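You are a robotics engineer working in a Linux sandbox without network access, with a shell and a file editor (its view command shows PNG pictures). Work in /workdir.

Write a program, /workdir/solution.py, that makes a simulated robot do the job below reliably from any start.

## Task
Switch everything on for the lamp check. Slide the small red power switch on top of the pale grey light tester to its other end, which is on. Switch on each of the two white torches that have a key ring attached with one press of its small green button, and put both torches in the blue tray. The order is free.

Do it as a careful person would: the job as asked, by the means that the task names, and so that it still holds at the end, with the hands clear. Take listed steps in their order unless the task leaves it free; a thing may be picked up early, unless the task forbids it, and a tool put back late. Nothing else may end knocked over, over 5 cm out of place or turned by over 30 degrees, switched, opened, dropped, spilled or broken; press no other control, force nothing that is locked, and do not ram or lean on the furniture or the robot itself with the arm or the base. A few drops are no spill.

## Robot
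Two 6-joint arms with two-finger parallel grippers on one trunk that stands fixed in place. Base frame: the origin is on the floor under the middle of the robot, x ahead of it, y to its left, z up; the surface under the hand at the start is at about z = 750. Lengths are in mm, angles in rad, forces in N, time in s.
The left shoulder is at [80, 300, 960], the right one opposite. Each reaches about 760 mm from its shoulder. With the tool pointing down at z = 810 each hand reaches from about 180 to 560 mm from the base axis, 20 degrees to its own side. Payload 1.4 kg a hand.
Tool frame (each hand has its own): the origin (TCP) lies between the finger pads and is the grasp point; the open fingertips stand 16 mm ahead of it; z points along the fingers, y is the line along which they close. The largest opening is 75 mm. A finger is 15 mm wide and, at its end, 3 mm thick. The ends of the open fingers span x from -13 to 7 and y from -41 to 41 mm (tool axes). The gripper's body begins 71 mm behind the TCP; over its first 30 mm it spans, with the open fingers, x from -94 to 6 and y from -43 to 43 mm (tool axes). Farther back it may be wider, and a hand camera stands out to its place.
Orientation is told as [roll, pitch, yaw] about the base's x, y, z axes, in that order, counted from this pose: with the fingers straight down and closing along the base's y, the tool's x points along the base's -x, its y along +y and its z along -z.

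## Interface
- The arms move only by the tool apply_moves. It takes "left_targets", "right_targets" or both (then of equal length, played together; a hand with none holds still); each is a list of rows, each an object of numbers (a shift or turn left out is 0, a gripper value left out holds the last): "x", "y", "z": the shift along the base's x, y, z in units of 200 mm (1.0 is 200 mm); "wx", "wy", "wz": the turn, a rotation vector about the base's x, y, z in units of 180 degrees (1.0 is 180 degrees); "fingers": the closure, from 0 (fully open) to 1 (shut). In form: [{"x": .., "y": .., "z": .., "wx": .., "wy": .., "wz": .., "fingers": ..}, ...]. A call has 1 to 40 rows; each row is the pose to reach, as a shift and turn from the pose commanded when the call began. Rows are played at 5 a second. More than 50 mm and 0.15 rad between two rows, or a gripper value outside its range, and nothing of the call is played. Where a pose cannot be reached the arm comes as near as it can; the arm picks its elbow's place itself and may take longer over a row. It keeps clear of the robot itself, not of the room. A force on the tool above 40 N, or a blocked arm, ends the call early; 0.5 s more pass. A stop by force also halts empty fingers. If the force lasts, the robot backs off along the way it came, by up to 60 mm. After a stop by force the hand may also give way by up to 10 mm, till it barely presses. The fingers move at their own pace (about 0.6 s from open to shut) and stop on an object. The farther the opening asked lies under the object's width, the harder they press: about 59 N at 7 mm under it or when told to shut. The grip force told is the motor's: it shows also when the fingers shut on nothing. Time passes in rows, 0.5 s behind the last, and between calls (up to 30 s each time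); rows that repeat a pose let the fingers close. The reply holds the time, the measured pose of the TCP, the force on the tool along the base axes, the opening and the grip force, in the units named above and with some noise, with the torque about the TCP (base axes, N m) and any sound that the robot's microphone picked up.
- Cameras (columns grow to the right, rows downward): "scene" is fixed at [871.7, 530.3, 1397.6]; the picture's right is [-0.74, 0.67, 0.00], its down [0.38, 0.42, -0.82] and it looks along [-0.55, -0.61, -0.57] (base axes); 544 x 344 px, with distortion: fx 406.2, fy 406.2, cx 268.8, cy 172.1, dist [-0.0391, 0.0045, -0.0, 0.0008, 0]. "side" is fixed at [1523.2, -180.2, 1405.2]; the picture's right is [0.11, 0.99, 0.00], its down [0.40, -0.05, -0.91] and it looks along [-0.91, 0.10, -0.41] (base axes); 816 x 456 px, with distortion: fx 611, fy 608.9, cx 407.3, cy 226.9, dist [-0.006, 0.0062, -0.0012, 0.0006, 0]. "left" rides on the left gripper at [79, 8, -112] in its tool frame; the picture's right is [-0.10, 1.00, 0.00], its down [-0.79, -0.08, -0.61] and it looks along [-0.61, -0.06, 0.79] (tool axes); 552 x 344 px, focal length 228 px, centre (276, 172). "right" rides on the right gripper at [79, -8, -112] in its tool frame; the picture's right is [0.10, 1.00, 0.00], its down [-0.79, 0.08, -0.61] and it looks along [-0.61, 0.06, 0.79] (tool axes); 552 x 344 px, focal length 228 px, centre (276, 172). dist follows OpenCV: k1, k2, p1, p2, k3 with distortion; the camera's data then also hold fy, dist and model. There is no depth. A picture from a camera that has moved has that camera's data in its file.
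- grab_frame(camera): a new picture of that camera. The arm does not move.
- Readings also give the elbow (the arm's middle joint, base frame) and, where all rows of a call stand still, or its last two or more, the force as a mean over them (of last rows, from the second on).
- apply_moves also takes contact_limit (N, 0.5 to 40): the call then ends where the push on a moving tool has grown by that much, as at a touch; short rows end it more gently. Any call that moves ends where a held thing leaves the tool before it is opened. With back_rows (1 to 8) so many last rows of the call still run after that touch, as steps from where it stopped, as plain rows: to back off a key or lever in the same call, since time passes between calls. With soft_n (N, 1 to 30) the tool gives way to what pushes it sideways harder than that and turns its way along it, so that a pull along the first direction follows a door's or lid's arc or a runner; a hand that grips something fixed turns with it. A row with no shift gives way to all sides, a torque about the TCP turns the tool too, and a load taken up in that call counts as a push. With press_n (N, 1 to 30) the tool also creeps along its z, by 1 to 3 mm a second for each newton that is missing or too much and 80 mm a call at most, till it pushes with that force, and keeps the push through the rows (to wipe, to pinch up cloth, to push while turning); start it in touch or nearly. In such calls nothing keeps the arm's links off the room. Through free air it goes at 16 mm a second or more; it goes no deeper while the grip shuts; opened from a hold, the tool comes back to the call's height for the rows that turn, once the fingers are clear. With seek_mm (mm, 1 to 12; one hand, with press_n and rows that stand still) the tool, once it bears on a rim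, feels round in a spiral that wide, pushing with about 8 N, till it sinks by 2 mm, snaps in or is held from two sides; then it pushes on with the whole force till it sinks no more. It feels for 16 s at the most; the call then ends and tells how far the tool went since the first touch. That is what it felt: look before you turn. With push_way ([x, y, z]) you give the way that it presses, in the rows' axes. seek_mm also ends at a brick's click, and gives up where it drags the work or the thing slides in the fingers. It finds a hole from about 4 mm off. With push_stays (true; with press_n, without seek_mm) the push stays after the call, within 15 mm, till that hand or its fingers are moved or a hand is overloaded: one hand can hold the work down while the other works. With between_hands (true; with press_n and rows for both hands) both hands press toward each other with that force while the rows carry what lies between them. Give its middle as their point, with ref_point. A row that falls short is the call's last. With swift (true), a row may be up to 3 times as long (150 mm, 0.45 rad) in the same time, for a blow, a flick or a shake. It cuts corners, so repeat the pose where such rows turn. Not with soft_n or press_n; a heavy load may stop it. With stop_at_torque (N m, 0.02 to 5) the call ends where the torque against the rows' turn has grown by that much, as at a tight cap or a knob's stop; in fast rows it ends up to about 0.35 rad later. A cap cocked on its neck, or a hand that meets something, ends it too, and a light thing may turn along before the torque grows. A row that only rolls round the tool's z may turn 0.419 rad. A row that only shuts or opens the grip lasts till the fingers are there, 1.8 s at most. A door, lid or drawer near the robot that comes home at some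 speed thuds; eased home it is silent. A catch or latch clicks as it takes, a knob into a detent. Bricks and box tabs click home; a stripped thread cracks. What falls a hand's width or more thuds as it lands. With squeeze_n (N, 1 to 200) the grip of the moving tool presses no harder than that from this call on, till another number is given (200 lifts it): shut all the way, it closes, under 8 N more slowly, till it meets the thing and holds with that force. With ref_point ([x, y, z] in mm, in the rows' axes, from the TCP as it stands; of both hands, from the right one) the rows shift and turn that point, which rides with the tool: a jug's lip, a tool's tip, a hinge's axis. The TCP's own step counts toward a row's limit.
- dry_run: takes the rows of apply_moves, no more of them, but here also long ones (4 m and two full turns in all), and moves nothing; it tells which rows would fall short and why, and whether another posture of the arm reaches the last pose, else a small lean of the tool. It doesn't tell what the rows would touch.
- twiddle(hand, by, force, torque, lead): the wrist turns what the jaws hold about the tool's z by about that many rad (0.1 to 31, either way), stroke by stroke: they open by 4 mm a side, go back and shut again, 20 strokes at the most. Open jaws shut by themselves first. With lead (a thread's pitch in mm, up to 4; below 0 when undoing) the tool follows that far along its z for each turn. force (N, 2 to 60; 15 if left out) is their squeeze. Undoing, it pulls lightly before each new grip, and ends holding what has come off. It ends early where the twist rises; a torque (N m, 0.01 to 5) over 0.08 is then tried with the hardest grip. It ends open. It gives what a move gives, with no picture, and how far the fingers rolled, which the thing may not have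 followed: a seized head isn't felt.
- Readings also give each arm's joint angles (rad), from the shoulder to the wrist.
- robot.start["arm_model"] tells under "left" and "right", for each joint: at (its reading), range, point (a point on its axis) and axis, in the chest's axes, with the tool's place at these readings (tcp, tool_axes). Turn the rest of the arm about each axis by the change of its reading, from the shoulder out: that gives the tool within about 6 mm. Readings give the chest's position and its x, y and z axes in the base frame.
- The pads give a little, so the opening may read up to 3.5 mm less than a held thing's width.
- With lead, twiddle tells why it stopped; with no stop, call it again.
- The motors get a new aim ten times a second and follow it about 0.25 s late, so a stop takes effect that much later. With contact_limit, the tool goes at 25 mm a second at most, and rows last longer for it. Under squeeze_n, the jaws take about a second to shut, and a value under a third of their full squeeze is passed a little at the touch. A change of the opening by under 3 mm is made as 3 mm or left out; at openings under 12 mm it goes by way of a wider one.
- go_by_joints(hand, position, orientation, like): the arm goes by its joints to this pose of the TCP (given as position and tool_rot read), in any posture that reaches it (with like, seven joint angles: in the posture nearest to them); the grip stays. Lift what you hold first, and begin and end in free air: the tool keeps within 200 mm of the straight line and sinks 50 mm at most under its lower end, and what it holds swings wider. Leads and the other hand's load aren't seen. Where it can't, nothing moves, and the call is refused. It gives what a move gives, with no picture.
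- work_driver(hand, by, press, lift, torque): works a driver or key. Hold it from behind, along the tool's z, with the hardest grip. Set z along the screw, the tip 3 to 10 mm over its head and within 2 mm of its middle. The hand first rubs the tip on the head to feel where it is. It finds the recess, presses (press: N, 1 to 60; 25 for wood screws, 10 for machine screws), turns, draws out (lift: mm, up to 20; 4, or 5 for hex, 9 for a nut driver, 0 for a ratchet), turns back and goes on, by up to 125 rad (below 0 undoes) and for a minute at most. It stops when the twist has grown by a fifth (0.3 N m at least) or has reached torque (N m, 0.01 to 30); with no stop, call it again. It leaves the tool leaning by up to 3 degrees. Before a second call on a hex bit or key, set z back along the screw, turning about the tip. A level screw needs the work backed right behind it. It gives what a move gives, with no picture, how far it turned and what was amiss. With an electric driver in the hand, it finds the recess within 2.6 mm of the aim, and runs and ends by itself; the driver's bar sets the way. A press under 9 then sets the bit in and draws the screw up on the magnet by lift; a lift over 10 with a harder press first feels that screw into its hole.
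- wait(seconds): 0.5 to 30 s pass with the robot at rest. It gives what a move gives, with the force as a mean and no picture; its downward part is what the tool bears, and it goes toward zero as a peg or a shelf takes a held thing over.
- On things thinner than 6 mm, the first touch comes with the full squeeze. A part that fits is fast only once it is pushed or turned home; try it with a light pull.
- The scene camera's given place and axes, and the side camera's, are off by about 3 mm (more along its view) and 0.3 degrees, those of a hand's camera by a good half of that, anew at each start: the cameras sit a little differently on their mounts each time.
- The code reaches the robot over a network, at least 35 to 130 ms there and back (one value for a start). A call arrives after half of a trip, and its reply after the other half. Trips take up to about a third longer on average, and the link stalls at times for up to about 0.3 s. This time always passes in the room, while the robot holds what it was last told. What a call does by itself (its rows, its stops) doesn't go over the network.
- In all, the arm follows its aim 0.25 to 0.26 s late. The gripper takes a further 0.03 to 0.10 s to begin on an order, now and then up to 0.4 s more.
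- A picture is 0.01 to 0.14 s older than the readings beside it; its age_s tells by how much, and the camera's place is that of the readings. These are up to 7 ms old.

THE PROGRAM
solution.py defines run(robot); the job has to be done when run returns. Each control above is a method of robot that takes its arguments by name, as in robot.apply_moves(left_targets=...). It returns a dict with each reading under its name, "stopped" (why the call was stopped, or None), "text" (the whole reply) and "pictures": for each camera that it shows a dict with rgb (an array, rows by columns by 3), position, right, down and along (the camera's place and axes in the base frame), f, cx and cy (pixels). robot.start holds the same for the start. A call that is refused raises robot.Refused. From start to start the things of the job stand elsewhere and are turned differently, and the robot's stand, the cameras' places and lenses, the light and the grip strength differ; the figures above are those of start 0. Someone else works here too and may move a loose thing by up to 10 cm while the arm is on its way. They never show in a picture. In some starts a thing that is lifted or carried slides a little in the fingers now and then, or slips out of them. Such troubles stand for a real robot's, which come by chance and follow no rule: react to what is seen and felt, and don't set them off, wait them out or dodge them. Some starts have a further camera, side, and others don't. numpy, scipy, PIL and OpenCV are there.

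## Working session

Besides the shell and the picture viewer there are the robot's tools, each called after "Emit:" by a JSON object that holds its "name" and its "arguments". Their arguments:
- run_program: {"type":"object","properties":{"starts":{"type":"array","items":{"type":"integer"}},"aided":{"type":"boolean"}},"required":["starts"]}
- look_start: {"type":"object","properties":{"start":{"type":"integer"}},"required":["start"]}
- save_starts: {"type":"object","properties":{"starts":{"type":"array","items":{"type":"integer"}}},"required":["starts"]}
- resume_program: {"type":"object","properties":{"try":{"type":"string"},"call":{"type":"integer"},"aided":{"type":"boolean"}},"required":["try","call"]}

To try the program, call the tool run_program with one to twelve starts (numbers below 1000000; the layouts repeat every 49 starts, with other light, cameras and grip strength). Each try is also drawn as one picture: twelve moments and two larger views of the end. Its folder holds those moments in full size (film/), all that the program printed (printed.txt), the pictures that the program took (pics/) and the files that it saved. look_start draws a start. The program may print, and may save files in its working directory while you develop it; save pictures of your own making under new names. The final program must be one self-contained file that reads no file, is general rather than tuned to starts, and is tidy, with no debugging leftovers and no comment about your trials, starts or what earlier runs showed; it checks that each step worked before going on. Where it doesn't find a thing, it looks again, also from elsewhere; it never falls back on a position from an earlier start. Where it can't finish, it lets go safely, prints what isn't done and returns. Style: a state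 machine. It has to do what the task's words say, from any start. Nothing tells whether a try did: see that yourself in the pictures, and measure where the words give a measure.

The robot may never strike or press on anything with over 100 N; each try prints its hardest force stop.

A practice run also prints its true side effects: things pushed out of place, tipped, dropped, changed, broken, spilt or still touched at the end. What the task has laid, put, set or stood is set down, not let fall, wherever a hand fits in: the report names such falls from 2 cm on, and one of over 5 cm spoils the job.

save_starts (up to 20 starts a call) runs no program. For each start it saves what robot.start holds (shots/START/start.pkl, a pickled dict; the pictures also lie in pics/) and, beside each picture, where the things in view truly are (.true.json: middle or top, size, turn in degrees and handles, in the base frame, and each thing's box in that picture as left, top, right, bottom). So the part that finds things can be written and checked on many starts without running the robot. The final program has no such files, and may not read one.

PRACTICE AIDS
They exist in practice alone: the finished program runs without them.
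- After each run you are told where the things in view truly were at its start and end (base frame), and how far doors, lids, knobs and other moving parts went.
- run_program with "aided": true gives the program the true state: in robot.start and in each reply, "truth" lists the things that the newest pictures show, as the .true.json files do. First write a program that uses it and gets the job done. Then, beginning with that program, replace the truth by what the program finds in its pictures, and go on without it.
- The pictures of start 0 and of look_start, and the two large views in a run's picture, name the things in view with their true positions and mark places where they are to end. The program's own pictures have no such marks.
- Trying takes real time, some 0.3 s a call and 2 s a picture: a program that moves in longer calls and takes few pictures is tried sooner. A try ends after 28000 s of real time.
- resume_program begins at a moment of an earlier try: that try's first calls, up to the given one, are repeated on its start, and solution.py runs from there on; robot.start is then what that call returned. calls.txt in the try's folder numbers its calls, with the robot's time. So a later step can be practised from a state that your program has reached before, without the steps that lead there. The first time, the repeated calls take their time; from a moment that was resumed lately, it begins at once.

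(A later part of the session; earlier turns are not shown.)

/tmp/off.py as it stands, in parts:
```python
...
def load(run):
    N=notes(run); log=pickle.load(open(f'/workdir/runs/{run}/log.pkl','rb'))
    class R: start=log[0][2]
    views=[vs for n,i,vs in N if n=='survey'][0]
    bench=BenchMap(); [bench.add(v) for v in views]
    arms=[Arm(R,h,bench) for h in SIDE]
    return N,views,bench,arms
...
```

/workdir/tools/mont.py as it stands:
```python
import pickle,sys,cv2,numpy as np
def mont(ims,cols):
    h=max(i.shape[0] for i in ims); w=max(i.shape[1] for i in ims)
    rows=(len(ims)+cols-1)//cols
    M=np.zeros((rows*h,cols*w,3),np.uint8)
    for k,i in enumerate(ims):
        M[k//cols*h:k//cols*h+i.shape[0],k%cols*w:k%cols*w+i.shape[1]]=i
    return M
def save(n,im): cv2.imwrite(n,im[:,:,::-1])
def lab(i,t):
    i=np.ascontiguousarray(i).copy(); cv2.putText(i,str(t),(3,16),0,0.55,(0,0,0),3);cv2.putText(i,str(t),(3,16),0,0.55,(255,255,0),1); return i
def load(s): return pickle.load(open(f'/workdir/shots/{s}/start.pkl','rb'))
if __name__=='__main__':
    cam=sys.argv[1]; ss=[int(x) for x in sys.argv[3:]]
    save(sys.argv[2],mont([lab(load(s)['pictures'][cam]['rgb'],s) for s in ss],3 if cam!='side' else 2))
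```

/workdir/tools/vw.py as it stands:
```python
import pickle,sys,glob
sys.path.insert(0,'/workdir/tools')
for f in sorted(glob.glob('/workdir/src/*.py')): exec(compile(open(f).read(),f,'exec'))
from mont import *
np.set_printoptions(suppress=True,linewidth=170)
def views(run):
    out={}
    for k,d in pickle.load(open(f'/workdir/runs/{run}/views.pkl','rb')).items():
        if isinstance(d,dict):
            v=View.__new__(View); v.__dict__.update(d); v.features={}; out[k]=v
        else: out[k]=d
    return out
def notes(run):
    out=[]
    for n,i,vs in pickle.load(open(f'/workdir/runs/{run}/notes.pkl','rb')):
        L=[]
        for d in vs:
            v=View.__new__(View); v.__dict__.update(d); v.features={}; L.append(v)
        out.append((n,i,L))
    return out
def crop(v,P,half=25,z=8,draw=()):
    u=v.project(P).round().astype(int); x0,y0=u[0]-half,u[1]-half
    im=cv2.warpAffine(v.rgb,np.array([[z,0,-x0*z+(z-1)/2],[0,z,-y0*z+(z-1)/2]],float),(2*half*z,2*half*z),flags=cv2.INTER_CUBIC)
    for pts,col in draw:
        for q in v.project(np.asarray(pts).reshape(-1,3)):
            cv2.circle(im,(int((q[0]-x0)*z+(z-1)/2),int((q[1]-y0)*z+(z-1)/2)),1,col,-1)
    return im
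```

Emit:
{"name": "run_program", "arguments": {"starts": [39,40,41,42,43,44,45,46,47,48]}}

```text
start 39: the program ran to its end; ended at 333 s after 232 calls; force stops 0; side effects: none; picture: runs/040_start39/film.png
truly, at the start (base frame, mm): tester power slider middle [547.0, 171.0, 817.0], slid to 0.0 (shut 0.0, open 10.0); torch middle [453.0, -15.0, 762.0], turned -137.0 degrees; blue parts tray middle [428.0, -315.0, 770.0], turned 130.0 degrees; torch middle [577.0, 87.0, 762.0], turned 8.0 degrees; light tester middle [490.0, 200.0, 781.0], turned -90.0 degrees; press lever middle [639.0, 462.0, 1002.0], turned to -0.0 degrees (shut 0.0, open 100.0); press ram middle [690.0, 420.0, 910.0], slid to -0.0 (shut 0.0, open 52.0); screw jar middle [560.0, 610.0, 780.0], turned 90.0 degrees; mating upper half middle [670.0, 88.0, 757.0], turned 41.0 degrees; torch middle [640.0, 570.0, 762.0], turned 159.0 degrees; light module middle [681.0, -70.0, 755.0], turned -96.0 degrees; hair tie middle [767.0, -412.0, 811.0], turned 90.0 degrees; steel parts dish middle [400.0, 670.0, 767.0], turned 90.0 degrees; light module middle [720.0, -109.0, 755.0], turned -80.0 degrees; tuck box lid middle [770.0, -420.0, 804.0], turned to -0.0 degrees (shut 0.0, open 150.0); lower shell middle [685.0, 49.0, 757.0], turned 71.0 degrees
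truly, at the end (base frame, mm): tester power slider middle [557.0, 171.0, 817.0], slid to 10.0 (shut 0.0, open 10.0); torch middle [459.0, -292.0, 766.0], turned 99.0 degrees; blue parts tray middle [428.0, -315.0, 770.0], turned 130.0 degrees; torch middle [400.0, -337.0, 766.0], turned -54.0 degrees; light tester middle [490.0, 200.0, 781.0], turned -90.0 degrees; press lever middle [639.0, 462.0, 1002.0], turned to -0.0 degrees (shut 0.0, open 100.0); press ram middle [690.0, 420.0, 910.0], slid to -0.0 (shut 0.0, open 52.0); mating upper half middle [670.0, 88.0, 757.0], turned 41.0 degrees; torch middle [640.0, 570.0, 762.0], turned 159.0 degrees; hair tie middle [767.0, -412.0, 811.0], turned 90.0 degrees; steel parts dish middle [400.0, 670.0, 767.0], turned 90.0 degrees; light module middle [681.0, -70.0, 755.0], turned -96.0 degrees; light module middle [720.0, -109.0, 755.0], turned -80.0 degrees; lower shell middle [685.0, 49.0, 757.0], turned 71.0 degrees; tuck box lid middle [770.0, -420.0, 804.0], turned to -0.0 degrees (shut 0.0, open 150.0); tuck box middle [767.0, -420.0, 777.0], turned 90.0 degrees
truly, parts that move: tester power slider slides from 0 (shut) to 10 (open) mm: 0 at the start, 0 to 10 on the way, 10 at the end; press lever turns from 0 (shut) to 100 (open) degrees: -0 at the start, -0 to -0 on the way, -0 at the end; press ram slides from 0 (shut) to 52 (open) mm: -0 at the start, -0 to -0 on the way, -0 at the end; tuck box lid turns from 0 (shut) to 150 (open) degrees: -0 at the start, -0 to -0 on the way, -0 at the end; torch button slides from 0 (shut) to 1 (open) mm: -0 at the start, -0 to -0 on the way, -0 at the end
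Done.

start 40: the program ran to its end; ended at 360 s after 253 calls; force stops 0; side effects: none; picture: runs/040_start40/film.png
truly, at the start (base frame, mm): tester power slider middle [597.0, 271.0, 817.0], slid to 0.0 (shut 0.0, open 10.0); torch middle [533.0, 16.0, 762.0], turned -171.0 degrees; blue parts tray middle [504.0, -221.0, 770.0], turned -13.0 degrees; torch middle [626.0, 146.0, 762.0], turned 75.0 degrees; light tester middle [540.0, 300.0, 781.0], turned -90.0 degrees; microfibre cloth middle [448.0, -613.0, 753.0], its own corners [[556.0, -715.0, 753.0], [551.0, -511.0, 753.0], [345.0, -515.0, 753.0], [350.0, -719.0, 754.0]], 100% lying open; mating upper half middle [720.0, 188.0, 757.0], turned 41.0 degrees; index card middle [660.0, -520.0, 751.0], turned 90.0 degrees; lower shell middle [735.0, 149.0, 757.0], turned 71.0 degrees; press ram middle [740.0, 520.0, 910.0], slid to -0.0 (shut 0.0, open 52.0); press lever middle [689.0, 562.0, 1002.0], turned to -0.0 degrees (shut 0.0, open 100.0); light module middle [734.0, 89.0, 757.0], turned -131.0 degrees; hair tie middle [817.0, -312.0, 811.0], turned 90.0 degrees; tuck box lid middle [820.0, -320.0, 804.0], turned to -0.0 degrees (shut 0.0, open 150.0); mating upper half middle [780.0, 143.0, 757.0], turned -166.0 degrees; tuck box middle [817.0, -320.0, 777.0], turned 90.0 degrees
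truly, at the end (base frame, mm): tester power slider middle [607.0, 271.0, 817.0], slid to 10.0 (shut 0.0, open 10.0); torch middle [511.0, -187.0, 767.0], turned 120.0 degrees; blue parts tray middle [504.0, -221.0, 770.0], turned -13.0 degrees; torch middle [495.0, -258.0, 767.0], turned -28.0 degrees; light tester middle [540.0, 300.0, 781.0], turned -90.0 degrees; microfibre cloth middle [448.0, -613.0, 753.0], its own corners [[556.0, -715.0, 753.0], [551.0, -511.0, 753.0], [345.0, -515.0, 753.0], [350.0, -719.0, 754.0]], 100% lying open; mating upper half middle [720.0, 188.0, 757.0], turned 41.0 degrees; index card middle [660.0, -520.0, 751.0], turned 90.0 degrees; lower shell middle [735.0, 149.0, 757.0], turned 71.0 degrees; press ram middle [740.0, 520.0, 910.0], slid to -0.0 (shut 0.0, open 52.0); press lever middle [689.0, 562.0, 1002.0], turned to -0.0 degrees (shut 0.0, open 100.0); light module middle [734.0, 89.0, 757.0], turned -131.0 degrees; hair tie middle [817.0, -312.0, 811.0], turned 90.0 degrees; tuck box lid middle [820.0, -320.0, 804.0], turned to -0.0 degrees (shut 0.0, open 150.0); mating upper half middle [780.0, 143.0, 757.0], turned -166.0 degrees; tuck box middle [817.0, -320.0, 777.0], turned 90.0 degrees
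truly, parts that move: tester power slider slides from 0 (shut) to 10 (open) mm: 0 at the start, 0 to 10 on the way, 10 at the end; press ram slides from 0 (shut) to 52 (open) mm: -0 at the start, -0 to -0 on the way, -0 at the end; press lever turns from 0 (shut) to 100 (open) degrees: -0 at the start, -0 to -0 on the way, -0 at the end; tuck box lid turns from 0 (shut) to 150 (open) degrees: -0 at the start, -0 to -0 on the way, -0 at the end; screwdriver direction slider slides from 0 (shut) to 7 (open) mm: 0 at the start, 0 to 0 on the way, 0 at the end; torch button slides from 0 (shut) to 1 (open) mm: -0 at the start, -0 to -0 on the way, -0 at the end
Done.

start 41: the program ran to its end; ended at 309 s after 213 calls; force stops 0; side effects: none; picture: runs/040_start41/film.png
truly, at the start (base frame, mm): tester power slider middle [547.0, 171.0, 817.0], slid to 0.0 (shut 0.0, open 10.0); torch middle [393.0, 26.0, 762.0], turned 11.0 degrees; blue parts tray middle [438.0, -339.0, 770.0], turned -137.0 degrees; torch middle [535.0, 98.0, 762.0], turned 38.0 degrees; light tester middle [490.0, 200.0, 781.0], turned -90.0 degrees; press lever middle [639.0, 462.0, 1002.0], turned to -0.0 degrees (shut 0.0, open 100.0); press ram middle [690.0, 420.0, 910.0], slid to -0.0 (shut 0.0, open 52.0); mating upper half middle [670.0, 88.0, 757.0], turned 41.0 degrees; screw jar middle [560.0, 610.0, 780.0], turned 90.0 degrees; torch middle [640.0, 570.0, 762.0], turned 159.0 degrees; hair tie middle [767.0, -412.0, 811.0], turned 90.0 degrees; steel parts dish middle [400.0, 670.0, 767.0], turned 90.0 degrees; light module middle [681.0, -70.0, 755.0], turned -96.0 degrees; light module middle [720.0, -109.0, 755.0], turned -80.0 degrees; tuck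 box lid middle [770.0, -420.0, 804.0], turned to -0.0 degrees (shut 0.0, open 150.0); lower shell middle [685.0, 49.0, 757.0], turned 71.0 degrees
truly, at the end (base frame, mm): tester power slider middle [557.0, 171.0, 817.0], slid to 10.0 (shut 0.0, open 10.0); torch middle [461.0, -366.0, 766.0], turned -92.0 degrees; blue parts tray middle [438.0, -339.0, 770.0], turned -137.0 degrees; torch middle [412.0, -313.0, 766.0], turned 163.0 degrees; light tester middle [490.0, 200.0, 781.0], turned -90.0 degrees; press lever middle [639.0, 462.0, 1002.0], turned to -0.0 degrees (shut 0.0, open 100.0); press ram middle [690.0, 420.0, 910.0], slid to -0.0 (shut 0.0, open 52.0); screw jar middle [560.0, 610.0, 780.0], turned 90.0 degrees; mating upper half middle [670.0, 88.0, 757.0], turned 41.0 degrees; torch middle [640.0, 570.0, 762.0], turned 159.0 degrees; steel parts dish middle [400.0, 670.0, 767.0], turned 90.0 degrees; hair tie middle [767.0, -412.0, 811.0], turned 90.0 degrees; light module middle [681.0, -70.0, 755.0], turned -96.0 degrees; lower shell middle [685.0, 49.0, 757.0], turned 71.0 degrees; light module middle [720.0, -109.0, 755.0], turned -80.0 degrees; tuck box lid middle [770.0, -420.0, 804.0], turned to -0.0 degrees (shut 0.0, open 150.0)
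truly, parts that move: tester power slider slides from 0 (shut) to 10 (open) mm: 0 at the start, 0 to 10 on the way, 10 at the end; press lever turns from 0 (shut) to 100 (open) degrees: -0 at the start, -0 to -0 on the way, -0 at the end; press ram slides from 0 (shut) to 52 (open) mm: -0 at the start, -0 to -0 on the way, -0 at the end; tuck box lid turns from 0 (shut) to 150 (open) degrees: -0 at the start, -0 to -0 on the way, -0 at the end; torch button slides from 0 (shut) to 1 (open) mm: -0 at the start, -0 to -0 on the way, -0 at the end
Done.

start 42: the program ran to its end; ended at 331 s after 235 calls; force stops 0; side effects: none; picture: runs/040_start42/film.png
truly, at the start (base frame, mm): tester power slider middle [547.0, 171.0, 817.0], slid to 0.0 (shut 0.0, open 10.0); torch middle [469.0, -71.0, 762.0], turned -43.0 degrees; blue parts tray middle [409.0, -309.0, 770.0], turned 124.0 degrees; torch middle [562.0, 61.0, 762.0], turned -129.0 degrees; light tester middle [490.0, 200.0, 781.0], turned -90.0 degrees; press lever middle [639.0, 462.0, 1002.0], turned to -0.0 degrees (shut 0.0, open 100.0); press ram middle [690.0, 420.0, 910.0], slid to -0.0 (shut 0.0, open 52.0); screw jar middle [560.0, 610.0, 780.0], turned 90.0 degrees; mating upper half middle [670.0, 88.0, 757.0], turned 41.0 degrees; torch middle [640.0, 570.0, 762.0], turned 159.0 degrees; hair tie middle [767.0, -412.0, 811.0], turned 90.0 degrees; steel parts dish middle [400.0, 670.0, 767.0], turned 90.0 degrees; light module middle [681.0, -70.0, 755.0], turned -96.0 degrees; tuck box lid middle [770.0, -420.0, 804.0], turned to -0.0 degrees (shut 0.0, open 150.0); light module middle [720.0, -109.0, 755.0], turned -80.0 degrees; index card middle [610.0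, -620.0, 751.0], turned 90.0 degrees
truly, at the end (base frame, mm): tester power slider middle [557.0, 171.0, 817.0], slid to 10.0 (shut 0.0, open 10.0); torch middle [376.0, -329.0, 767.0], turned -86.0 degrees; blue parts tray middle [409.0, -309.0, 770.0], turned 124.0 degrees; torch middle [438.0, -288.0, 767.0], turned 108.0 degrees; light tester middle [490.0, 200.0, 781.0], turned -90.0 degrees; press lever middle [639.0, 462.0, 1002.0], turned to -0.0 degrees (shut 0.0, open 100.0); press ram middle [690.0, 420.0, 910.0], slid to -0.0 (shut 0.0, open 52.0); screw jar middle [560.0, 610.0, 780.0], turned 90.0 degrees; mating upper half middle [670.0, 88.0, 757.0], turned 41.0 degrees; torch middle [640.0, 570.0, 762.0], turned 159.0 degrees; steel parts dish middle [400.0, 670.0, 767.0], turned 90.0 degrees; hair tie middle [767.0, -412.0, 811.0], turned 90.0 degrees; light module middle [681.0, -70.0, 755.0], turned -96.0 degrees; tuck box lid middle [770.0, -420.0, 804.0], turned to -0.0 degrees (shut 0.0, open 150.0); light module middle [720.0, -109.0, 755.0], turned -80.0 degrees; index card middle [610.0, -620.0, 751.0], turned 90.0 degrees
truly, parts that move: tester power slider slides from 0 (shut) to 10 (open) mm: 0 at the start, 0 to 10 on the way, 10 at the end; press lever turns from 0 (shut) to 100 (open) degrees: -0 at the start, -0 to -0 on the way, -0 at the end; press ram slides from 0 (shut) to 52 (open) mm: -0 at the start, -0 to -0 on the way, -0 at the end; tuck box lid turns from 0 (shut) to 150 (open) degrees: -0 at the start, -0 to -0 on the way, -0 at the end; screwdriver direction slider slides from 0 (shut) to 7 (open) mm: 0 at the start, 0 to 0 on the way, 0 at the end; torch button slides from 0 (shut) to 1 (open) mm: -0 at the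 start, -0 to 0.8 on the way, -0 at the end
Done.

start 43: the program ran to its end; ended at 338 s after 240 calls; force stops 0; side effects: none; picture: runs/040_start43/film.png
truly, at the start (base frame, mm): tester power slider middle [547.0, 271.0, 817.0], slid to 0.0 (shut 0.0, open 10.0); torch middle [451.0, 142.0, 762.0], turned -47.0 degrees; blue parts tray middle [402.0, -210.0, 770.0], turned -120.0 degrees; torch middle [512.0, 235.0, 762.0], turned 7.0 degrees; light tester middle [490.0, 300.0, 781.0], turned -90.0 degrees; mating upper half middle [670.0, 188.0, 757.0], turned 41.0 degrees; index card middle [610.0, -520.0, 751.0], turned 90.0 degrees; microfibre cloth middle [398.0, -613.0, 753.0], its own corners [[506.0, -715.0, 753.0], [501.0, -511.0, 753.0], [295.0, -515.0, 753.0], [300.0, -719.0, 754.0]], 100% lying open; lower shell middle [685.0, 149.0, 757.0], turned 71.0 degrees; press ram middle [690.0, 520.0, 910.0], slid to -0.0 (shut 0.0, open 52.0); hair tie middle [767.0, -312.0, 811.0], turned 90.0 degrees; press lever middle [639.0, 562.0, 1002.0], turned to -0.0 degrees (shut 0.0, open 100.0); light module middle [684.0, 89.0, 757.0], turned -131.0 degrees; tuck box lid middle [770.0, -320.0, 804.0], turned to -0.0 degrees (shut 0.0, open 150.0); tuck box middle [767.0, -320.0, 777.0], turned 90.0 degrees; mating upper half middle [730.0, 143.0, 757.0], turned -166.0 degrees
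truly, at the end (base frame, mm): tester power slider middle [557.0, 271.0, 817.0], slid to 10.0 (shut 0.0, open 10.0); torch middle [375.0, -194.0, 766.0], turned 60.0 degrees; blue parts tray middle [402.0, -210.0, 770.0], turned -120.0 degrees; torch middle [432.0, -228.0, 766.0], turned -30.0 degrees; light tester middle [490.0, 300.0, 781.0], turned -90.0 degrees; mating upper half middle [670.0, 188.0, 757.0], turned 41.0 degrees; index card middle [610.0, -520.0, 751.0], turned 90.0 degrees; microfibre cloth middle [398.0, -613.0, 753.0], its own corners [[506.0, -715.0, 753.0], [501.0, -511.0, 753.0], [295.0, -515.0, 753.0], [300.0, -719.0, 754.0]], 100% lying open; lower shell middle [685.0, 149.0, 757.0], turned 71.0 degrees; press ram middle [690.0, 520.0, 910.0], slid to -0.0 (shut 0.0, open 52.0); press lever middle [639.0, 562.0, 1002.0], turned to -0.0 degrees (shut 0.0, open 100.0); light module middle [684.0, 89.0, 757.0], turned -131.0 degrees; tuck box lid middle [770.0, -320.0, 804.0], turned to -0.0 degrees (shut 0.0, open 150.0); mating upper half middle [730.0, 143.0, 757.0], turned -166.0 degrees; mating upper half middle [749.0, 185.0, 755.0], turned 161.0 degrees; tuck box middle [767.0, -320.0, 777.0], turned 90.0 degrees
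truly, parts that move: tester power slider slides from 0 (shut) to 10 (open) mm: 0 at the start, 0 to 10 on the way, 10 at the end; press ram slides from 0 (shut) to 52 (open) mm: -0 at the start, -0 to -0 on the way, -0 at the end; press lever turns from 0 (shut) to 100 (open) degrees: -0 at the start, -0 to -0 on the way, -0 at the end; tuck box lid turns from 0 (shut) to 150 (open) degrees: -0 at the start, -0 to -0 on the way, -0 at the end; torch button slides from 0 (shut) to 1 (open) mm: -0 at the start, -0 to -0 on the way, -0 at the end
Done.

start 44: the program ran to its end; ended at 377 s after 160 calls; force stops 0; side effects: none; picture: runs/040_start44/film.png
truly, at the start (base frame, mm): tester power slider middle [195.0, 508.0, 817.0], slid to 0.0 (shut 0.0, open 10.0); torch middle [239.0, 329.0, 762.0], turned -152.0 degrees; blue parts tray middle [378.0, 52.0, 770.0], turned -139.0 degrees; torch middle [385.0, 400.0, 762.0], turned 137.0 degrees; light tester middle [134.0, 488.0, 781.0], turned -45.0 degrees; press ram middle [120.0, 785.0, 910.0], slid to -0.0 (shut 0.0, open 52.0); mating upper half middle [341.0, 536.0, 757.0], turned 86.0 degrees; screwdriver direction slider middle [353.0, 733.0, 787.0], slid to 0.0 (shut 0.0, open 7.0); cordless screwdriver middle [362.0, 726.0, 770.0], turned -102.0 degrees; screw basket middle [361.0, 725.0, 770.0], turned 135.0 degrees; screwdriver run key middle [378.0, 727.0, 787.0], slid to -0.0 (shut 0.0, open 2.0); press lever middle [55.0, 779.0, 1002.0], turned to -0.0 degrees (shut 0.0, open 100.0); mating upper half middle [399.0, 590.0, 755.0], turned -154.0 degrees; lower shell middle [379.0, 519.0, 757.0], turned 116.0 degrees; mating upper half middle [429.0, 610.0, 775.0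], turned 164.0 degrees; mating upper half middle [415.0, 547.0, 757.0], turned -121.0 degrees
truly, at the end (base frame, mm): tester power slider middle [195.0, 508.0, 817.0], slid to 0.0 (shut 0.0, open 10.0); torch middle [239.0, 329.0, 762.0], turned -152.0 degrees; blue parts tray middle [378.0, 52.0, 770.0], turned -139.0 degrees; torch middle [385.0, 400.0, 762.0], turned 137.0 degrees; light tester middle [134.0, 488.0, 781.0], turned -45.0 degrees; mating upper half middle [341.0, 536.0, 757.0], turned 86.0 degrees; screwdriver direction slider middle [353.0, 733.0, 787.0], slid to 0.0 (shut 0.0, open 7.0); cordless screwdriver middle [362.0, 726.0, 770.0], turned -102.0 degrees; screwdriver run key middle [378.0, 727.0, 787.0], slid to -0.0 (shut 0.0, open 2.0); press ram middle [120.0, 785.0, 910.0], slid to -0.0 (shut 0.0, open 52.0); screw basket middle [361.0, 725.0, 770.0], turned 135.0 degrees; mating upper half middle [399.0, 590.0, 755.0], turned -154.0 degrees; lower shell middle [379.0, 519.0, 757.0], turned 116.0 degrees; mating upper half middle [429.0, 610.0, 775.0], turned 164.0 degrees; mating upper half middle [415.0, 547.0, 757.0], turned -121.0 degrees; lower shell middle [443.0, 633.0, 771.0], turned -160.0 degrees
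truly, parts that move: tester power slider slides from 0 (shut) to 10 (open) mm: 0 at the start, 0 to 0 on the way, 0 at the end; press ram slides from 0 (shut) to 52 (open) mm: -0 at the start, -0 to -0 on the way, -0 at the end; screwdriver direction slider slides from 0 (shut) to 7 (open) mm: 0 at the start, 0 to 0 on the way, 0 at the end; screwdriver run key slides from 0 (shut) to 2 (open) mm: -0 at the start, -0 to -0 on the way, -0 at the end; press lever turns from 0 (shut) to 100 (open) degrees: -0 at the start, -0 to -0 on the way, -0 at the end; tuck box lid turns from 0 (shut) to 150 (open) degrees: -0 at the start, -0 to -0 on the way, -0 at the end
Trouble: the tester's switch is out of reach
Trouble: the tester's switch is out of reach
Trouble: the tester's switch is out of reach
Trouble: the tester's switch is out of reach
Trouble: the tester's switch is out of reach
Trouble: the tester's switch is out of reach
Trouble: the tester's switch is out of reach
Trouble: the tester's switch is out of reach
Trouble: the tester's switch is out of reach
Trouble: the tester's switch is out of reach
Not done: the tester is not switched on; 2 of the torches not switched on; 2 of the torches not in the tray

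start 45: the program ran to its end; ended at 309 s after 217 calls; force stops 0; side effects: none; picture: runs/040_start45/film.png
truly, at the start (base frame, mm): tester power slider middle [547.0, 221.0, 817.0], slid to 0.0 (shut 0.0, open 10.0); torch middle [440.0, -46.0, 762.0], turned 49.0 degrees; blue parts tray middle [378.0, -227.0, 770.0], turned 22.0 degrees; torch middle [568.0, 16.0, 762.0], turned 20.0 degrees; light tester middle [490.0, 250.0, 781.0], turned -90.0 degrees; press ram middle [690.0, 470.0, 910.0], slid to -0.0 (shut 0.0, open 52.0); mating upper half middle [670.0, 138.0, 757.0], turned 41.0 degrees; press lever middle [639.0, 512.0, 1002.0], turned to -0.0 degrees (shut 0.0, open 100.0); index card middle [610.0, -570.0, 751.0], turned 90.0 degrees; lower shell middle [685.0, 99.0, 757.0], turned 71.0 degrees; hair tie middle [767.0, -362.0, 811.0], turned 90.0 degrees; tuck box lid middle [770.0, -370.0, 804.0], turned to -0.0 degrees (shut 0.0, open 150.0); microfibre cloth middle [398.0, -663.0, 753.0], its own corners [[506.0, -765.0, 753.0], [501.0, -561.0, 753.0], [295.0, -565.0, 753.0], [300.0, -769.0, 754.0]], 100% lying open; tuck box middle [767.0, -370.0, 777.0], turned 90.0 degrees; light module middle [684.0, 39.0, 757.0], turned -131.0 degrees; mating upper half middle [749.0, 135.0, 755.0], turned 161.0 degrees
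truly, at the end (base frame, mm): tester power slider middle [557.0, 221.0, 817.0], slid to 10.0 (shut 0.0, open 10.0); torch middle [367.0, -194.0, 766.0], turned 66.0 degrees; blue parts tray middle [378.0, -227.0, 770.0], turned 22.0 degrees; torch middle [419.0, -250.0, 767.0], turned -39.0 degrees; light tester middle [490.0, 250.0, 781.0], turned -90.0 degrees; press ram middle [690.0, 470.0, 910.0], slid to -0.0 (shut 0.0, open 52.0); mating upper half middle [670.0, 138.0, 757.0], turned 41.0 degrees; press lever middle [639.0, 512.0, 1002.0], turned to -0.0 degrees (shut 0.0, open 100.0); lower shell middle [685.0, 99.0, 757.0], turned 71.0 degrees; index card middle [610.0, -570.0, 751.0], turned 90.0 degrees; hair tie middle [767.0, -362.0, 811.0], turned 90.0 degrees; microfibre cloth middle [398.0, -663.0, 753.0], its own corners [[506.0, -765.0, 753.0], [501.0, -561.0, 753.0], [295.0, -565.0, 753.0], [300.0, -769.0, 754.0]], 100% lying open; tuck box lid middle [770.0, -370.0, 804.0], turned to -0.0 degrees (shut 0.0, open 150.0); tuck box middle [767.0, -370.0, 777.0], turned 90.0 degrees; light module middle [684.0, 39.0, 757.0], turned -131.0 degrees; mating upper half middle [749.0, 135.0, 755.0], turned 161.0 degrees
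truly, parts that move: tester power slider slides from 0 (shut) to 10 (open) mm: 0 at the start, 0 to 10 on the way, 10 at the end; press ram slides from 0 (shut) to 52 (open) mm: -0 at the start, -0 to -0 on the way, -0 at the end; press lever turns from 0 (shut) to 100 (open) degrees: -0 at the start, -0 to -0 on the way, -0 at the end; tuck box lid turns from 0 (shut) to 150 (open) degrees: -0 at the start, -0 to -0 on the way, -0 at the end; screwdriver direction slider slides from 0 (shut) to 7 (open) mm: 0 at the start, 0 to 0 on the way, 0 at the end
Done.

start 46: the program ran to its end; ended at 342 s after 223 calls; force stops 0; side effects: none; picture: runs/040_start46/film.png
truly, at the start (base frame, mm): tester power slider middle [547.0, 221.0, 817.0], slid to 0.0 (shut 0.0, open 10.0); torch middle [411.0, 89.0, 762.0], turned -83.0 degrees; blue parts tray middle [498.0, -327.0, 770.0], turned -151.0 degrees; torch middle [578.0, 64.0, 762.0], turned -86.0 degrees; light tester middle [490.0, 250.0, 781.0], turned -90.0 degrees; press ram middle [690.0, 470.0, 910.0], slid to -0.0 (shut 0.0, open 52.0); press lever middle [639.0, 512.0, 1002.0], turned to -0.0 degrees (shut 0.0, open 100.0); mating upper half middle [670.0, 138.0, 757.0], turned 41.0 degrees; index card middle [610.0, -570.0, 751.0], turned 90.0 degrees; lower shell middle [685.0, 99.0, 757.0], turned 71.0 degrees; hair tie middle [767.0, -362.0, 811.0], turned 90.0 degrees; microfibre cloth middle [398.0, -663.0, 753.0], its own corners [[506.0, -765.0, 753.0], [501.0, -561.0, 753.0], [295.0, -565.0, 753.0], [300.0, -769.0, 754.0]], 100% lying open; tuck box lid middle [770.0, -370.0, 804.0], turned to -0.0 degrees (shut 0.0, open 150.0); tuck box middle [767.0, -370.0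, 777.0], turned 90.0 degrees; light module middle [684.0, 39.0, 757.0], turned -131.0 degrees; screw jar middle [560.0, 660.0, 780.0], turned 90.0 degrees
truly, at the end (base frame, mm): tester power slider middle [557.0, 221.0, 817.0], slid to 10.0 (shut 0.0, open 10.0); torch middle [484.0, -294.0, 766.0], turned 118.0 degrees; blue parts tray middle [498.0, -327.0, 770.0], turned -151.0 degrees; torch middle [544.0, -358.0, 766.0], turned -16.0 degrees; light tester middle [490.0, 250.0, 781.0], turned -90.0 degrees; press ram middle [690.0, 470.0, 910.0], slid to -0.0 (shut 0.0, open 52.0); mating upper half middle [670.0, 138.0, 757.0], turned 41.0 degrees; press lever middle [639.0, 512.0, 1002.0], turned to -0.0 degrees (shut 0.0, open 100.0); index card middle [610.0, -570.0, 751.0], turned 90.0 degrees; lower shell middle [685.0, 99.0, 757.0], turned 71.0 degrees; hair tie middle [767.0, -362.0, 811.0], turned 90.0 degrees; microfibre cloth middle [398.0, -663.0, 753.0], its own corners [[506.0, -765.0, 753.0], [501.0, -561.0, 753.0], [295.0, -565.0, 753.0], [300.0, -769.0, 754.0]], 100% lying open; tuck box lid middle [770.0, -370.0, 804.0], turned to -0.0 degrees (shut 0.0, open 150.0); tuck box middle [767.0, -370.0, 777.0], turned 90.0 degrees; light module middle [684.0, 39.0, 757.0], turned -131.0 degrees; mating upper half middle [749.0, 135.0, 755.0], turned 161.0 degrees
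truly, parts that move: tester power slider slides from 0 (shut) to 10 (open) mm: 0 at the start, 0 to 10 on the way, 10 at the end; press ram slides from 0 (shut) to 52 (open) mm: -0 at the start, -0 to -0 on the way, -0 at the end; press lever turns from 0 (shut) to 100 (open) degrees: -0 at the start, -0 to -0 on the way, -0 at the end; tuck box lid turns from 0 (shut) to 150 (open) degrees: -0 at the start, -0 to -0 on the way, -0 at the end; torch button slides from 0 (shut) to 1 (open) mm: -0 at the start, -0 to -0 on the way, -0 at the end; screwdriver direction slider slides from 0 (shut) to 7 (open) mm: 0 at the start, 0 to 0 on the way, 0 at the end
Done.

start 47: the program ran to its end; ended at 314 s after 218 calls; force stops 0; side effects: none; picture: runs/040_start47/film.png
truly, at the start (base frame, mm): tester power slider middle [547.0, 221.0, 817.0], slid to 0.0 (shut 0.0, open 10.0); torch middle [479.0, 0.0, 762.0], turned -37.0 degrees; blue parts tray middle [431.0, -231.0, 770.0], turned -44.0 degrees; torch middle [544.0, 60.0, 762.0], turned -129.0 degrees; light tester middle [490.0, 250.0, 781.0], turned -90.0 degrees; mating upper half middle [670.0, 138.0, 757.0], turned 41.0 degrees; index card middle [610.0, -570.0, 751.0], turned 90.0 degrees; hair tie middle [767.0, -362.0, 811.0], turned 90.0 degrees; lower shell middle [685.0, 99.0, 757.0], turned 71.0 degrees; microfibre cloth middle [398.0, -663.0, 753.0], its own corners [[506.0, -765.0, 753.0], [501.0, -561.0, 753.0], [295.0, -565.0, 753.0], [300.0, -769.0, 754.0]], 100% lying open; tuck box lid middle [770.0, -370.0, 804.0], turned to -0.0 degrees (shut 0.0, open 150.0); tuck box middle [767.0, -370.0, 777.0], turned 90.0 degrees; screw jar middle [560.0, 660.0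, 780.0], turned 90.0 degrees; light module middle [684.0, 39.0, 757.0], turned -131.0 degrees; mating upper half middle [749.0, 135.0, 755.0], turned 161.0 degrees; mating upper half middle [730.0, 93.0, 757.0], turned -166.0 degrees
truly, at the end (base frame, mm): tester power slider middle [557.0, 221.0, 817.0], slid to 10.0 (shut 0.0, open 10.0); torch middle [455.0, -204.0, 766.0], turned -28.0 degrees; blue parts tray middle [431.0, -231.0, 770.0], turned -44.0 degrees; torch middle [406.0, -258.0, 766.0], turned -134.0 degrees; light tester middle [490.0, 250.0, 781.0], turned -90.0 degrees; mating upper half middle [670.0, 138.0, 757.0], turned 41.0 degrees; lower shell middle [685.0, 99.0, 757.0], turned 71.0 degrees; index card middle [610.0, -570.0, 751.0], turned 90.0 degrees; hair tie middle [767.0, -362.0, 811.0], turned 90.0 degrees; tuck box lid middle [770.0, -370.0, 804.0], turned to -0.0 degrees (shut 0.0, open 150.0); microfibre cloth middle [398.0, -663.0, 753.0], its own corners [[506.0, -765.0, 753.0], [501.0, -561.0, 753.0], [295.0, -565.0, 753.0], [300.0, -769.0, 754.0]], 100% lying open; tuck box middle [767.0, -370.0, 777.0], turned 90.0 degrees; mating upper half middle [749.0, 135.0, 755.0], turned 161.0 degrees; light module middle [684.0, 39.0, 757.0], turned -131.0 degrees; mating upper half middle [730.0, 93.0, 757.0], turned -166.0 degrees; light module middle [681.0, -20.0, 755.0], turned -96.0 degrees
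truly, parts that move: tester power slider slides from 0 (shut) to 10 (open) mm: 0 at the start, 0 to 10 on the way, 10 at the end; tuck box lid turns from 0 (shut) to 150 (open) degrees: -0 at the start, -0 to -0 on the way, -0 at the end; press ram slides from 0 (shut) to 52 (open) mm: -0 at the start, -0 to -0 on the way, -0 at the end; torch button slides from 0 (shut) to 1 (open) mm: -0 at the start, -0 to 0.8 on the way, -0 at the end
Done.

start 48: the program ran to its end; ended at 308 s after 212 calls; force stops 0; side effects: none; picture: runs/040_start48/film.png
truly, at the start (base frame, mm): tester power slider middle [547.0, 271.0, 817.0], slid to 0.0 (shut 0.0, open 10.0); torch middle [398.0, 8.0, 762.0], turned -135.0 degrees; blue parts tray middle [343.0, -177.0, 770.0], turned 76.0 degrees; torch middle [551.0, 169.0, 762.0], turned 144.0 degrees; light tester middle [490.0, 300.0, 781.0], turned -90.0 degrees; mating upper half middle [670.0, 188.0, 757.0], turned 41.0 degrees; index card middle [610.0, -520.0, 751.0], turned 90.0 degrees; microfibre cloth middle [398.0, -613.0, 753.0], its own corners [[506.0, -715.0, 753.0], [501.0, -511.0, 753.0], [295.0, -515.0, 753.0], [300.0, -719.0, 754.0]], 100% lying open; lower shell middle [685.0, 149.0, 757.0], turned 71.0 degrees; press ram middle [690.0, 520.0, 910.0], slid to -0.0 (shut 0.0, open 52.0); hair tie middle [767.0, -312.0, 811.0], turned 90.0 degrees; press lever middle [639.0, 562.0, 1002.0], turned to -0.0 degrees (shut 0.0, open 100.0); tuck box lid middle [770.0, -320.0, 804.0], turned to -0.0 degrees (shut 0.0, open 150.0); light module middle [684.0, 89.0, 757.0], turned -131.0 degrees; tuck box middle [767.0, -320.0, 777.0], turned 90.0 degrees; mating upper half middle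 [730.0, 143.0, 757.0], turned -166.0 degrees
truly, at the end (base frame, mm): tester power slider middle [557.0, 271.0, 817.0], slid to 10.0 (shut 0.0, open 10.0); torch middle [301.0, -165.0, 766.0], turned 121.0 degrees; blue parts tray middle [336.0, -172.0, 770.0], turned 75.0 degrees; torch middle [368.0, -204.0, 766.0], turned -119.0 degrees; light tester middle [490.0, 300.0, 781.0], turned -90.0 degrees; mating upper half middle [670.0, 188.0, 757.0], turned 41.0 degrees; index card middle [610.0, -520.0, 751.0], turned 90.0 degrees; microfibre cloth middle [398.0, -613.0, 753.0], its own corners [[506.0, -715.0, 753.0], [501.0, -511.0, 753.0], [295.0, -515.0, 753.0], [300.0, -719.0, 754.0]], 100% lying open; lower shell middle [685.0, 149.0, 757.0], turned 71.0 degrees; press ram middle [690.0, 520.0, 910.0], slid to -0.0 (shut 0.0, open 52.0); press lever middle [639.0, 562.0, 1002.0], turned to -0.0 degrees (shut 0.0, open 100.0); hair tie middle [767.0, -312.0, 811.0], turned 90.0 degrees; tuck box lid middle [770.0, -320.0, 804.0], turned to -0.0 degrees (shut 0.0, open 150.0); light module middle [684.0, 89.0, 757.0], turned -131.0 degrees; tuck box middle [767.0, -320.0, 777.0], turned 90.0 degrees; mating upper half middle [730.0, 143.0, 757.0], turned -166.0 degrees
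truly, parts that move: tester power slider slides from 0 (shut) to 10 (open) mm: 0 at the start, 0 to 10 on the way, 10 at the end; press ram slides from 0 (shut) to 52 (open) mm: -0 at the start, -0 to -0 on the way, -0 at the end; press lever turns from 0 (shut) to 100 (open) degrees: -0 at the start, -0 to -0 on the way, -0 at the end; tuck box lid turns from 0 (shut) to 150 (open) degrees: -0 at the start, -0 to -0 on the way, -0 at the end; screwdriver direction slider slides from 0 (shut) to 7 (open) mm: 0 at the start, 0 to 0 on the way, 0 at the end; torch button slides from 0 (shut) to 1 (open) mm: -0 at the start, -0 to -0 on the way, -0 at the end
Done.
```

View /workdir/runs/040_start44/film.png

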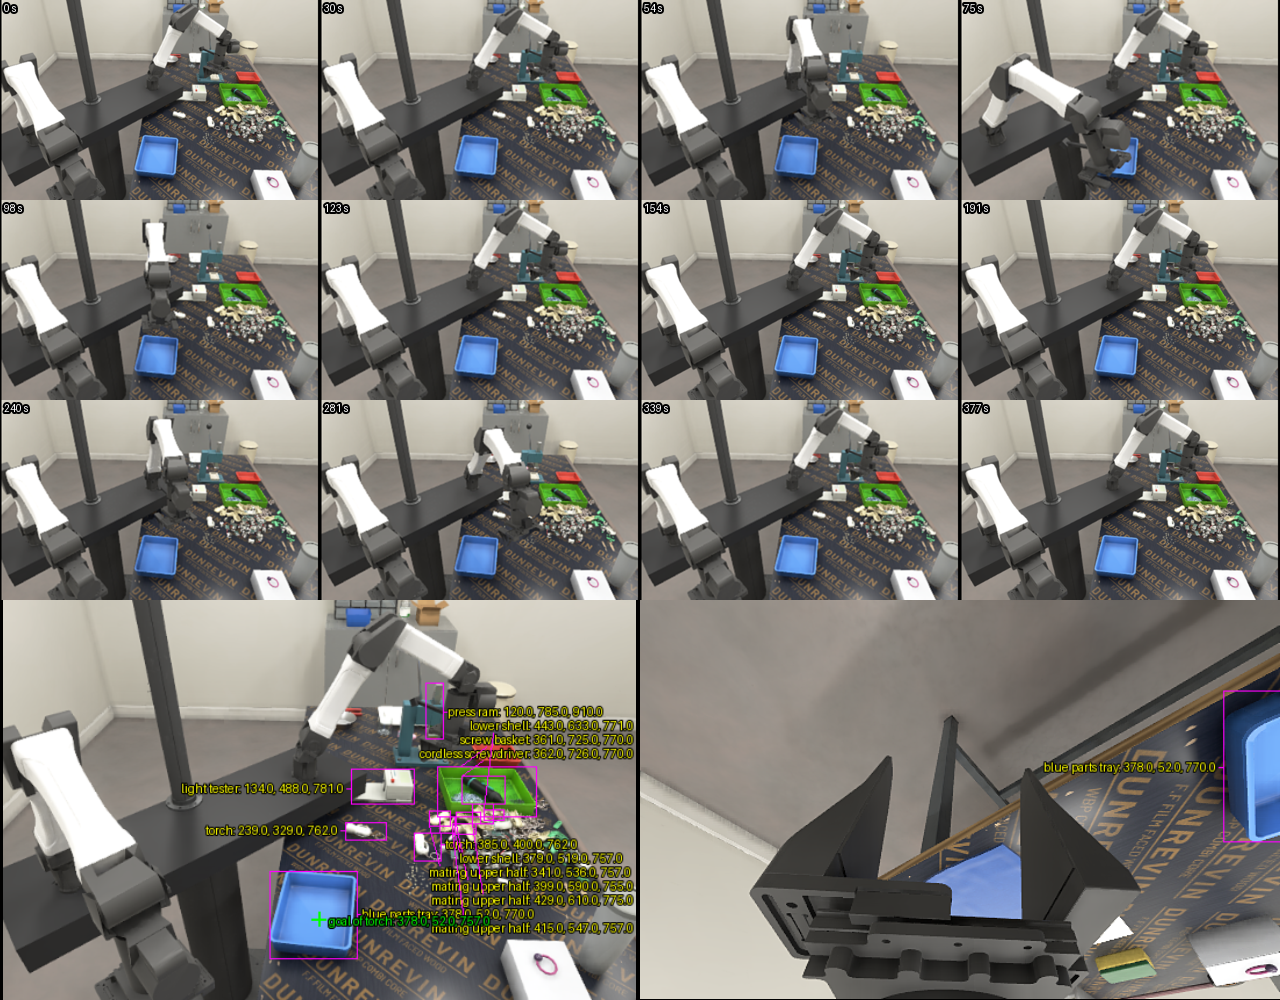

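```bash
cd /workdir && cp solution.py solution_040.py && ls runs/040_start44 runs/040_start44/pics | head -30; sed -n 1,25p runs/040_start44/calls.txt | cut -c1-150
```

```text
runs/040_start44:
calls.txt
film
film.png
pics
printed.txt
solution.py

runs/040_start44/pics:
000_left.json
000_left.png
000_right.json
000_right.png
000_scene.json
000_scene.png
000_side.json
000_side.png
005_left.json
005_left.png
007_left.json
007_left.png
010_left.json
010_left.png
015_right.json
015_right.png
018_right.json
018_right.png
020_scene.json
020_scene.png
021_side.json
1 9.5 s go_by_joints
2 16.3 s apply_moves
3 16.4 s grab_frame
4 19.4 s apply_moves
5 19.5 s grab_frame
6 22.7 s apply_moves
7 22.8 s grab_frame
8 30.4 s apply_moves
9 31.1 s go_by_joints
10 34.1 s apply_moves
11 34.2 s grab_frame
12 37.3 s apply_moves
13 37.3 s grab_frame
14 41.0 s apply_moves
15 41.0 s grab_frame
16 41.1 s grab_frame
17 47.9 s go_by_joints
18 54.0 s apply_moves
19 54.1 s grab_frame
20 57.2 s apply_moves
21 57.2 s grab_frame
22 60.5 s apply_moves
23 60.5 s grab_frame
24 68.2 s apply_moves
25 69.0 s go_by_joints
```

Emit:
{"name": "save_starts", "arguments": {"starts": [44,93,142,191,240,289]}}

```text
shots/44: start.pkl, pics/000_scene.true.json, pics/000_right.true.json, pics/000_left.true.json, pics/000_side.true.json
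shots/93: start.pkl, pics/000_scene.true.json, pics/000_right.true.json, pics/000_left.true.json, pics/000_side.true.json
shots/142: start.pkl, pics/000_scene.true.json, pics/000_right.true.json, pics/000_left.true.json, pics/000_side.true.json
shots/191: start.pkl, pics/000_scene.true.json, pics/000_right.true.json, pics/000_left.true.json, pics/000_side.true.json
shots/240: start.pkl, pics/000_scene.true.json, pics/000_right.true.json, pics/000_left.true.json, pics/000_side.true.json
shots/289: start.pkl, pics/000_scene.true.json, pics/000_right.true.json, pics/000_left.true.json, pics/000_side.true.json
```

```bash
cd /workdir && cat > /tmp/t5.py <<'P'
exec(open('/workdir/tools/vw.py').read())
rows=[]
for s in (44,93,142,191):
    st=pickle.load(open(f'shots/{s}/start.pkl','rb'))
    if s==44:
        print(st['text']); 
        for h in ('left','right'):
            m=st['arm_model'][h]
            print(h,m)
    print(s,{k:np.round(p['position']) for k,p in st['pictures'].items()})
    rows.append(np.hstack([cv2.resize(np.asarray(st['pictures'][k]['rgb']),(480,300)) for k in ('scene','side','left','right')]))
cv2.imwrite('v/s44.png',np.vstack(rows)[...,::-1])
P
python /tmp/t5.py
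```

```text
time: 0.0
left_position: [187.5, 627.0, 882.6]
left_tool_rot: [0.004, 0.01, 0.004]
left_ft_force: [-0.3, -0.9, 0.4]
left_ft_torque: [-0.01, 0.01, -0.02]
left_width: 74.9
left_finger_force: 0.0
left_joint angles: [-1.084, 0.429, 0.0, 1.693, 1.021, 1.581, -1.079]
left_elbow: [121.0, 415.0, 1199.8]
right_position: [397.1, -299.6, 884.6]
right_tool_rot: [-0.004, -0.002, 0.011]
right_ft_force: [-0.1, -1.1, -0.5]
right_ft_torque: [0.0, -0.04, 0.0]
right_width: 74.9
right_finger_force: 0.0
right_joint angles: [0.003, 0.466, 0.0, 1.63, 1.044, 1.574, -0.005]
right_elbow: [198.9, -299.0, 1196.0]
chest position: [-0.1, 0.1, 960.1]
chest axes: [[1.0, 0.0, 0.0], [0.0, 1.0, 0.0], [0.0, 0.0, 1.0]]
left {'at': [-1.08298, 0.42987, 0.0, 1.69297, 1.02102, 1.58144, -1.07931], 'range': [[-2.58309, 3.01942], [-1.53589, 2.05949], [0.0, 0.0], [0.03491, 3.05433], [-1.53589, 1.53589], [0.03491, 3.10669], [-2.05949, 2.05949]], 'point': [[60.0, 300.0, -40.9], [69.4, 317.7, 0.0], [69.4, 317.7, 0.0], [121.0, 414.9, 240.0], [233.5, 626.9, 162.6], [251.9, 661.7, 88.5], [233.0, 626.9, 53.3]], 'axis': [[0.0, 0.0, -1.0], [-0.8834, 0.4686, 0.0], [0.0, 0.0, 0.0], [-0.8834, 0.4686, 0.0], [-0.8834, 0.4686, 0.0], [0.4686, 0.8834, -0.0023], [0.0105, -0.003, 0.9999]], 'slides': [False, False, False, False, False, False, False], 'tcp': [187.6, 627.1, -77.3], 'tool_axes': [[-0.9999, -0.0038, 0.0105], [-0.0037, 1.0, 0.003], [-0.0105, 0.003, -0.9999]]}
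right {'at': [0.00384, 0.46583, 0.0, 1.62979, 1.04441, 1.57481, -0.00576], 'range': [[-2.58309, 3.01942], [-1.53589, 2.05949], [0.0, 0.0], [0.03491, 3.05433], [-1.53589, 1.53589], [0.03491, 3.10669], [-2.05949, 2.05949]], 'point': [[60.0, -300.0, -40.9], [80.0, -299.9, 0.0], [80.0, -299.9, 0.0], [198.6, -299.4, 235.9], [440.7, -298.5, 165.0], [480.3, -298.4, 91.1], [440.8, -298.7, 55.7]], 'axis': [[0.0, 0.0, 1.0], [-0.0039, 1.0, 0.0], [0.0, 0.0, 0.0], [-0.0039, 1.0, 0.0], [-0.0039, 1.0, 0.0], [-1.0, -0.0039, -0.0016], [0.0016, -0.0041, -1.0]], 'slides': [False, False, False, False, False, False, False], 'tcp': [397.0, -299.6, -75.3], 'tool_axes': [[-1.0, -0.0096, -0.0016], [-0.0096, 0.9999, -0.0041], [0.0016, -0.0041, -1.0]]}
44 {'scene': array([ 850., -379., 1493.]), 'right': array([ 318., -307.,  997.]), 'left': array([111., 634., 996.]), 'side': array([1132.,  353., 1333.])}
93 {'scene': array([ 738., -261., 1679.]), 'right': array([ 318., -308.,  997.]), 'left': array([111., 634., 994.]), 'side': array([1512.,  223., 1371.])}
142 {'scene': array([ 878., -290., 1545.]), 'right': array([ 318., -307.,  996.]), 'left': array([110., 636., 994.]), 'side': array([1207.,  269., 1126.])}
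191 {'scene': array([ 672., -362., 1650.]), 'right': array([ 318., -308.,  996.]), 'left': array([111., 634., 994.]), 'side': array([1174.,  336., 1226.])}
```

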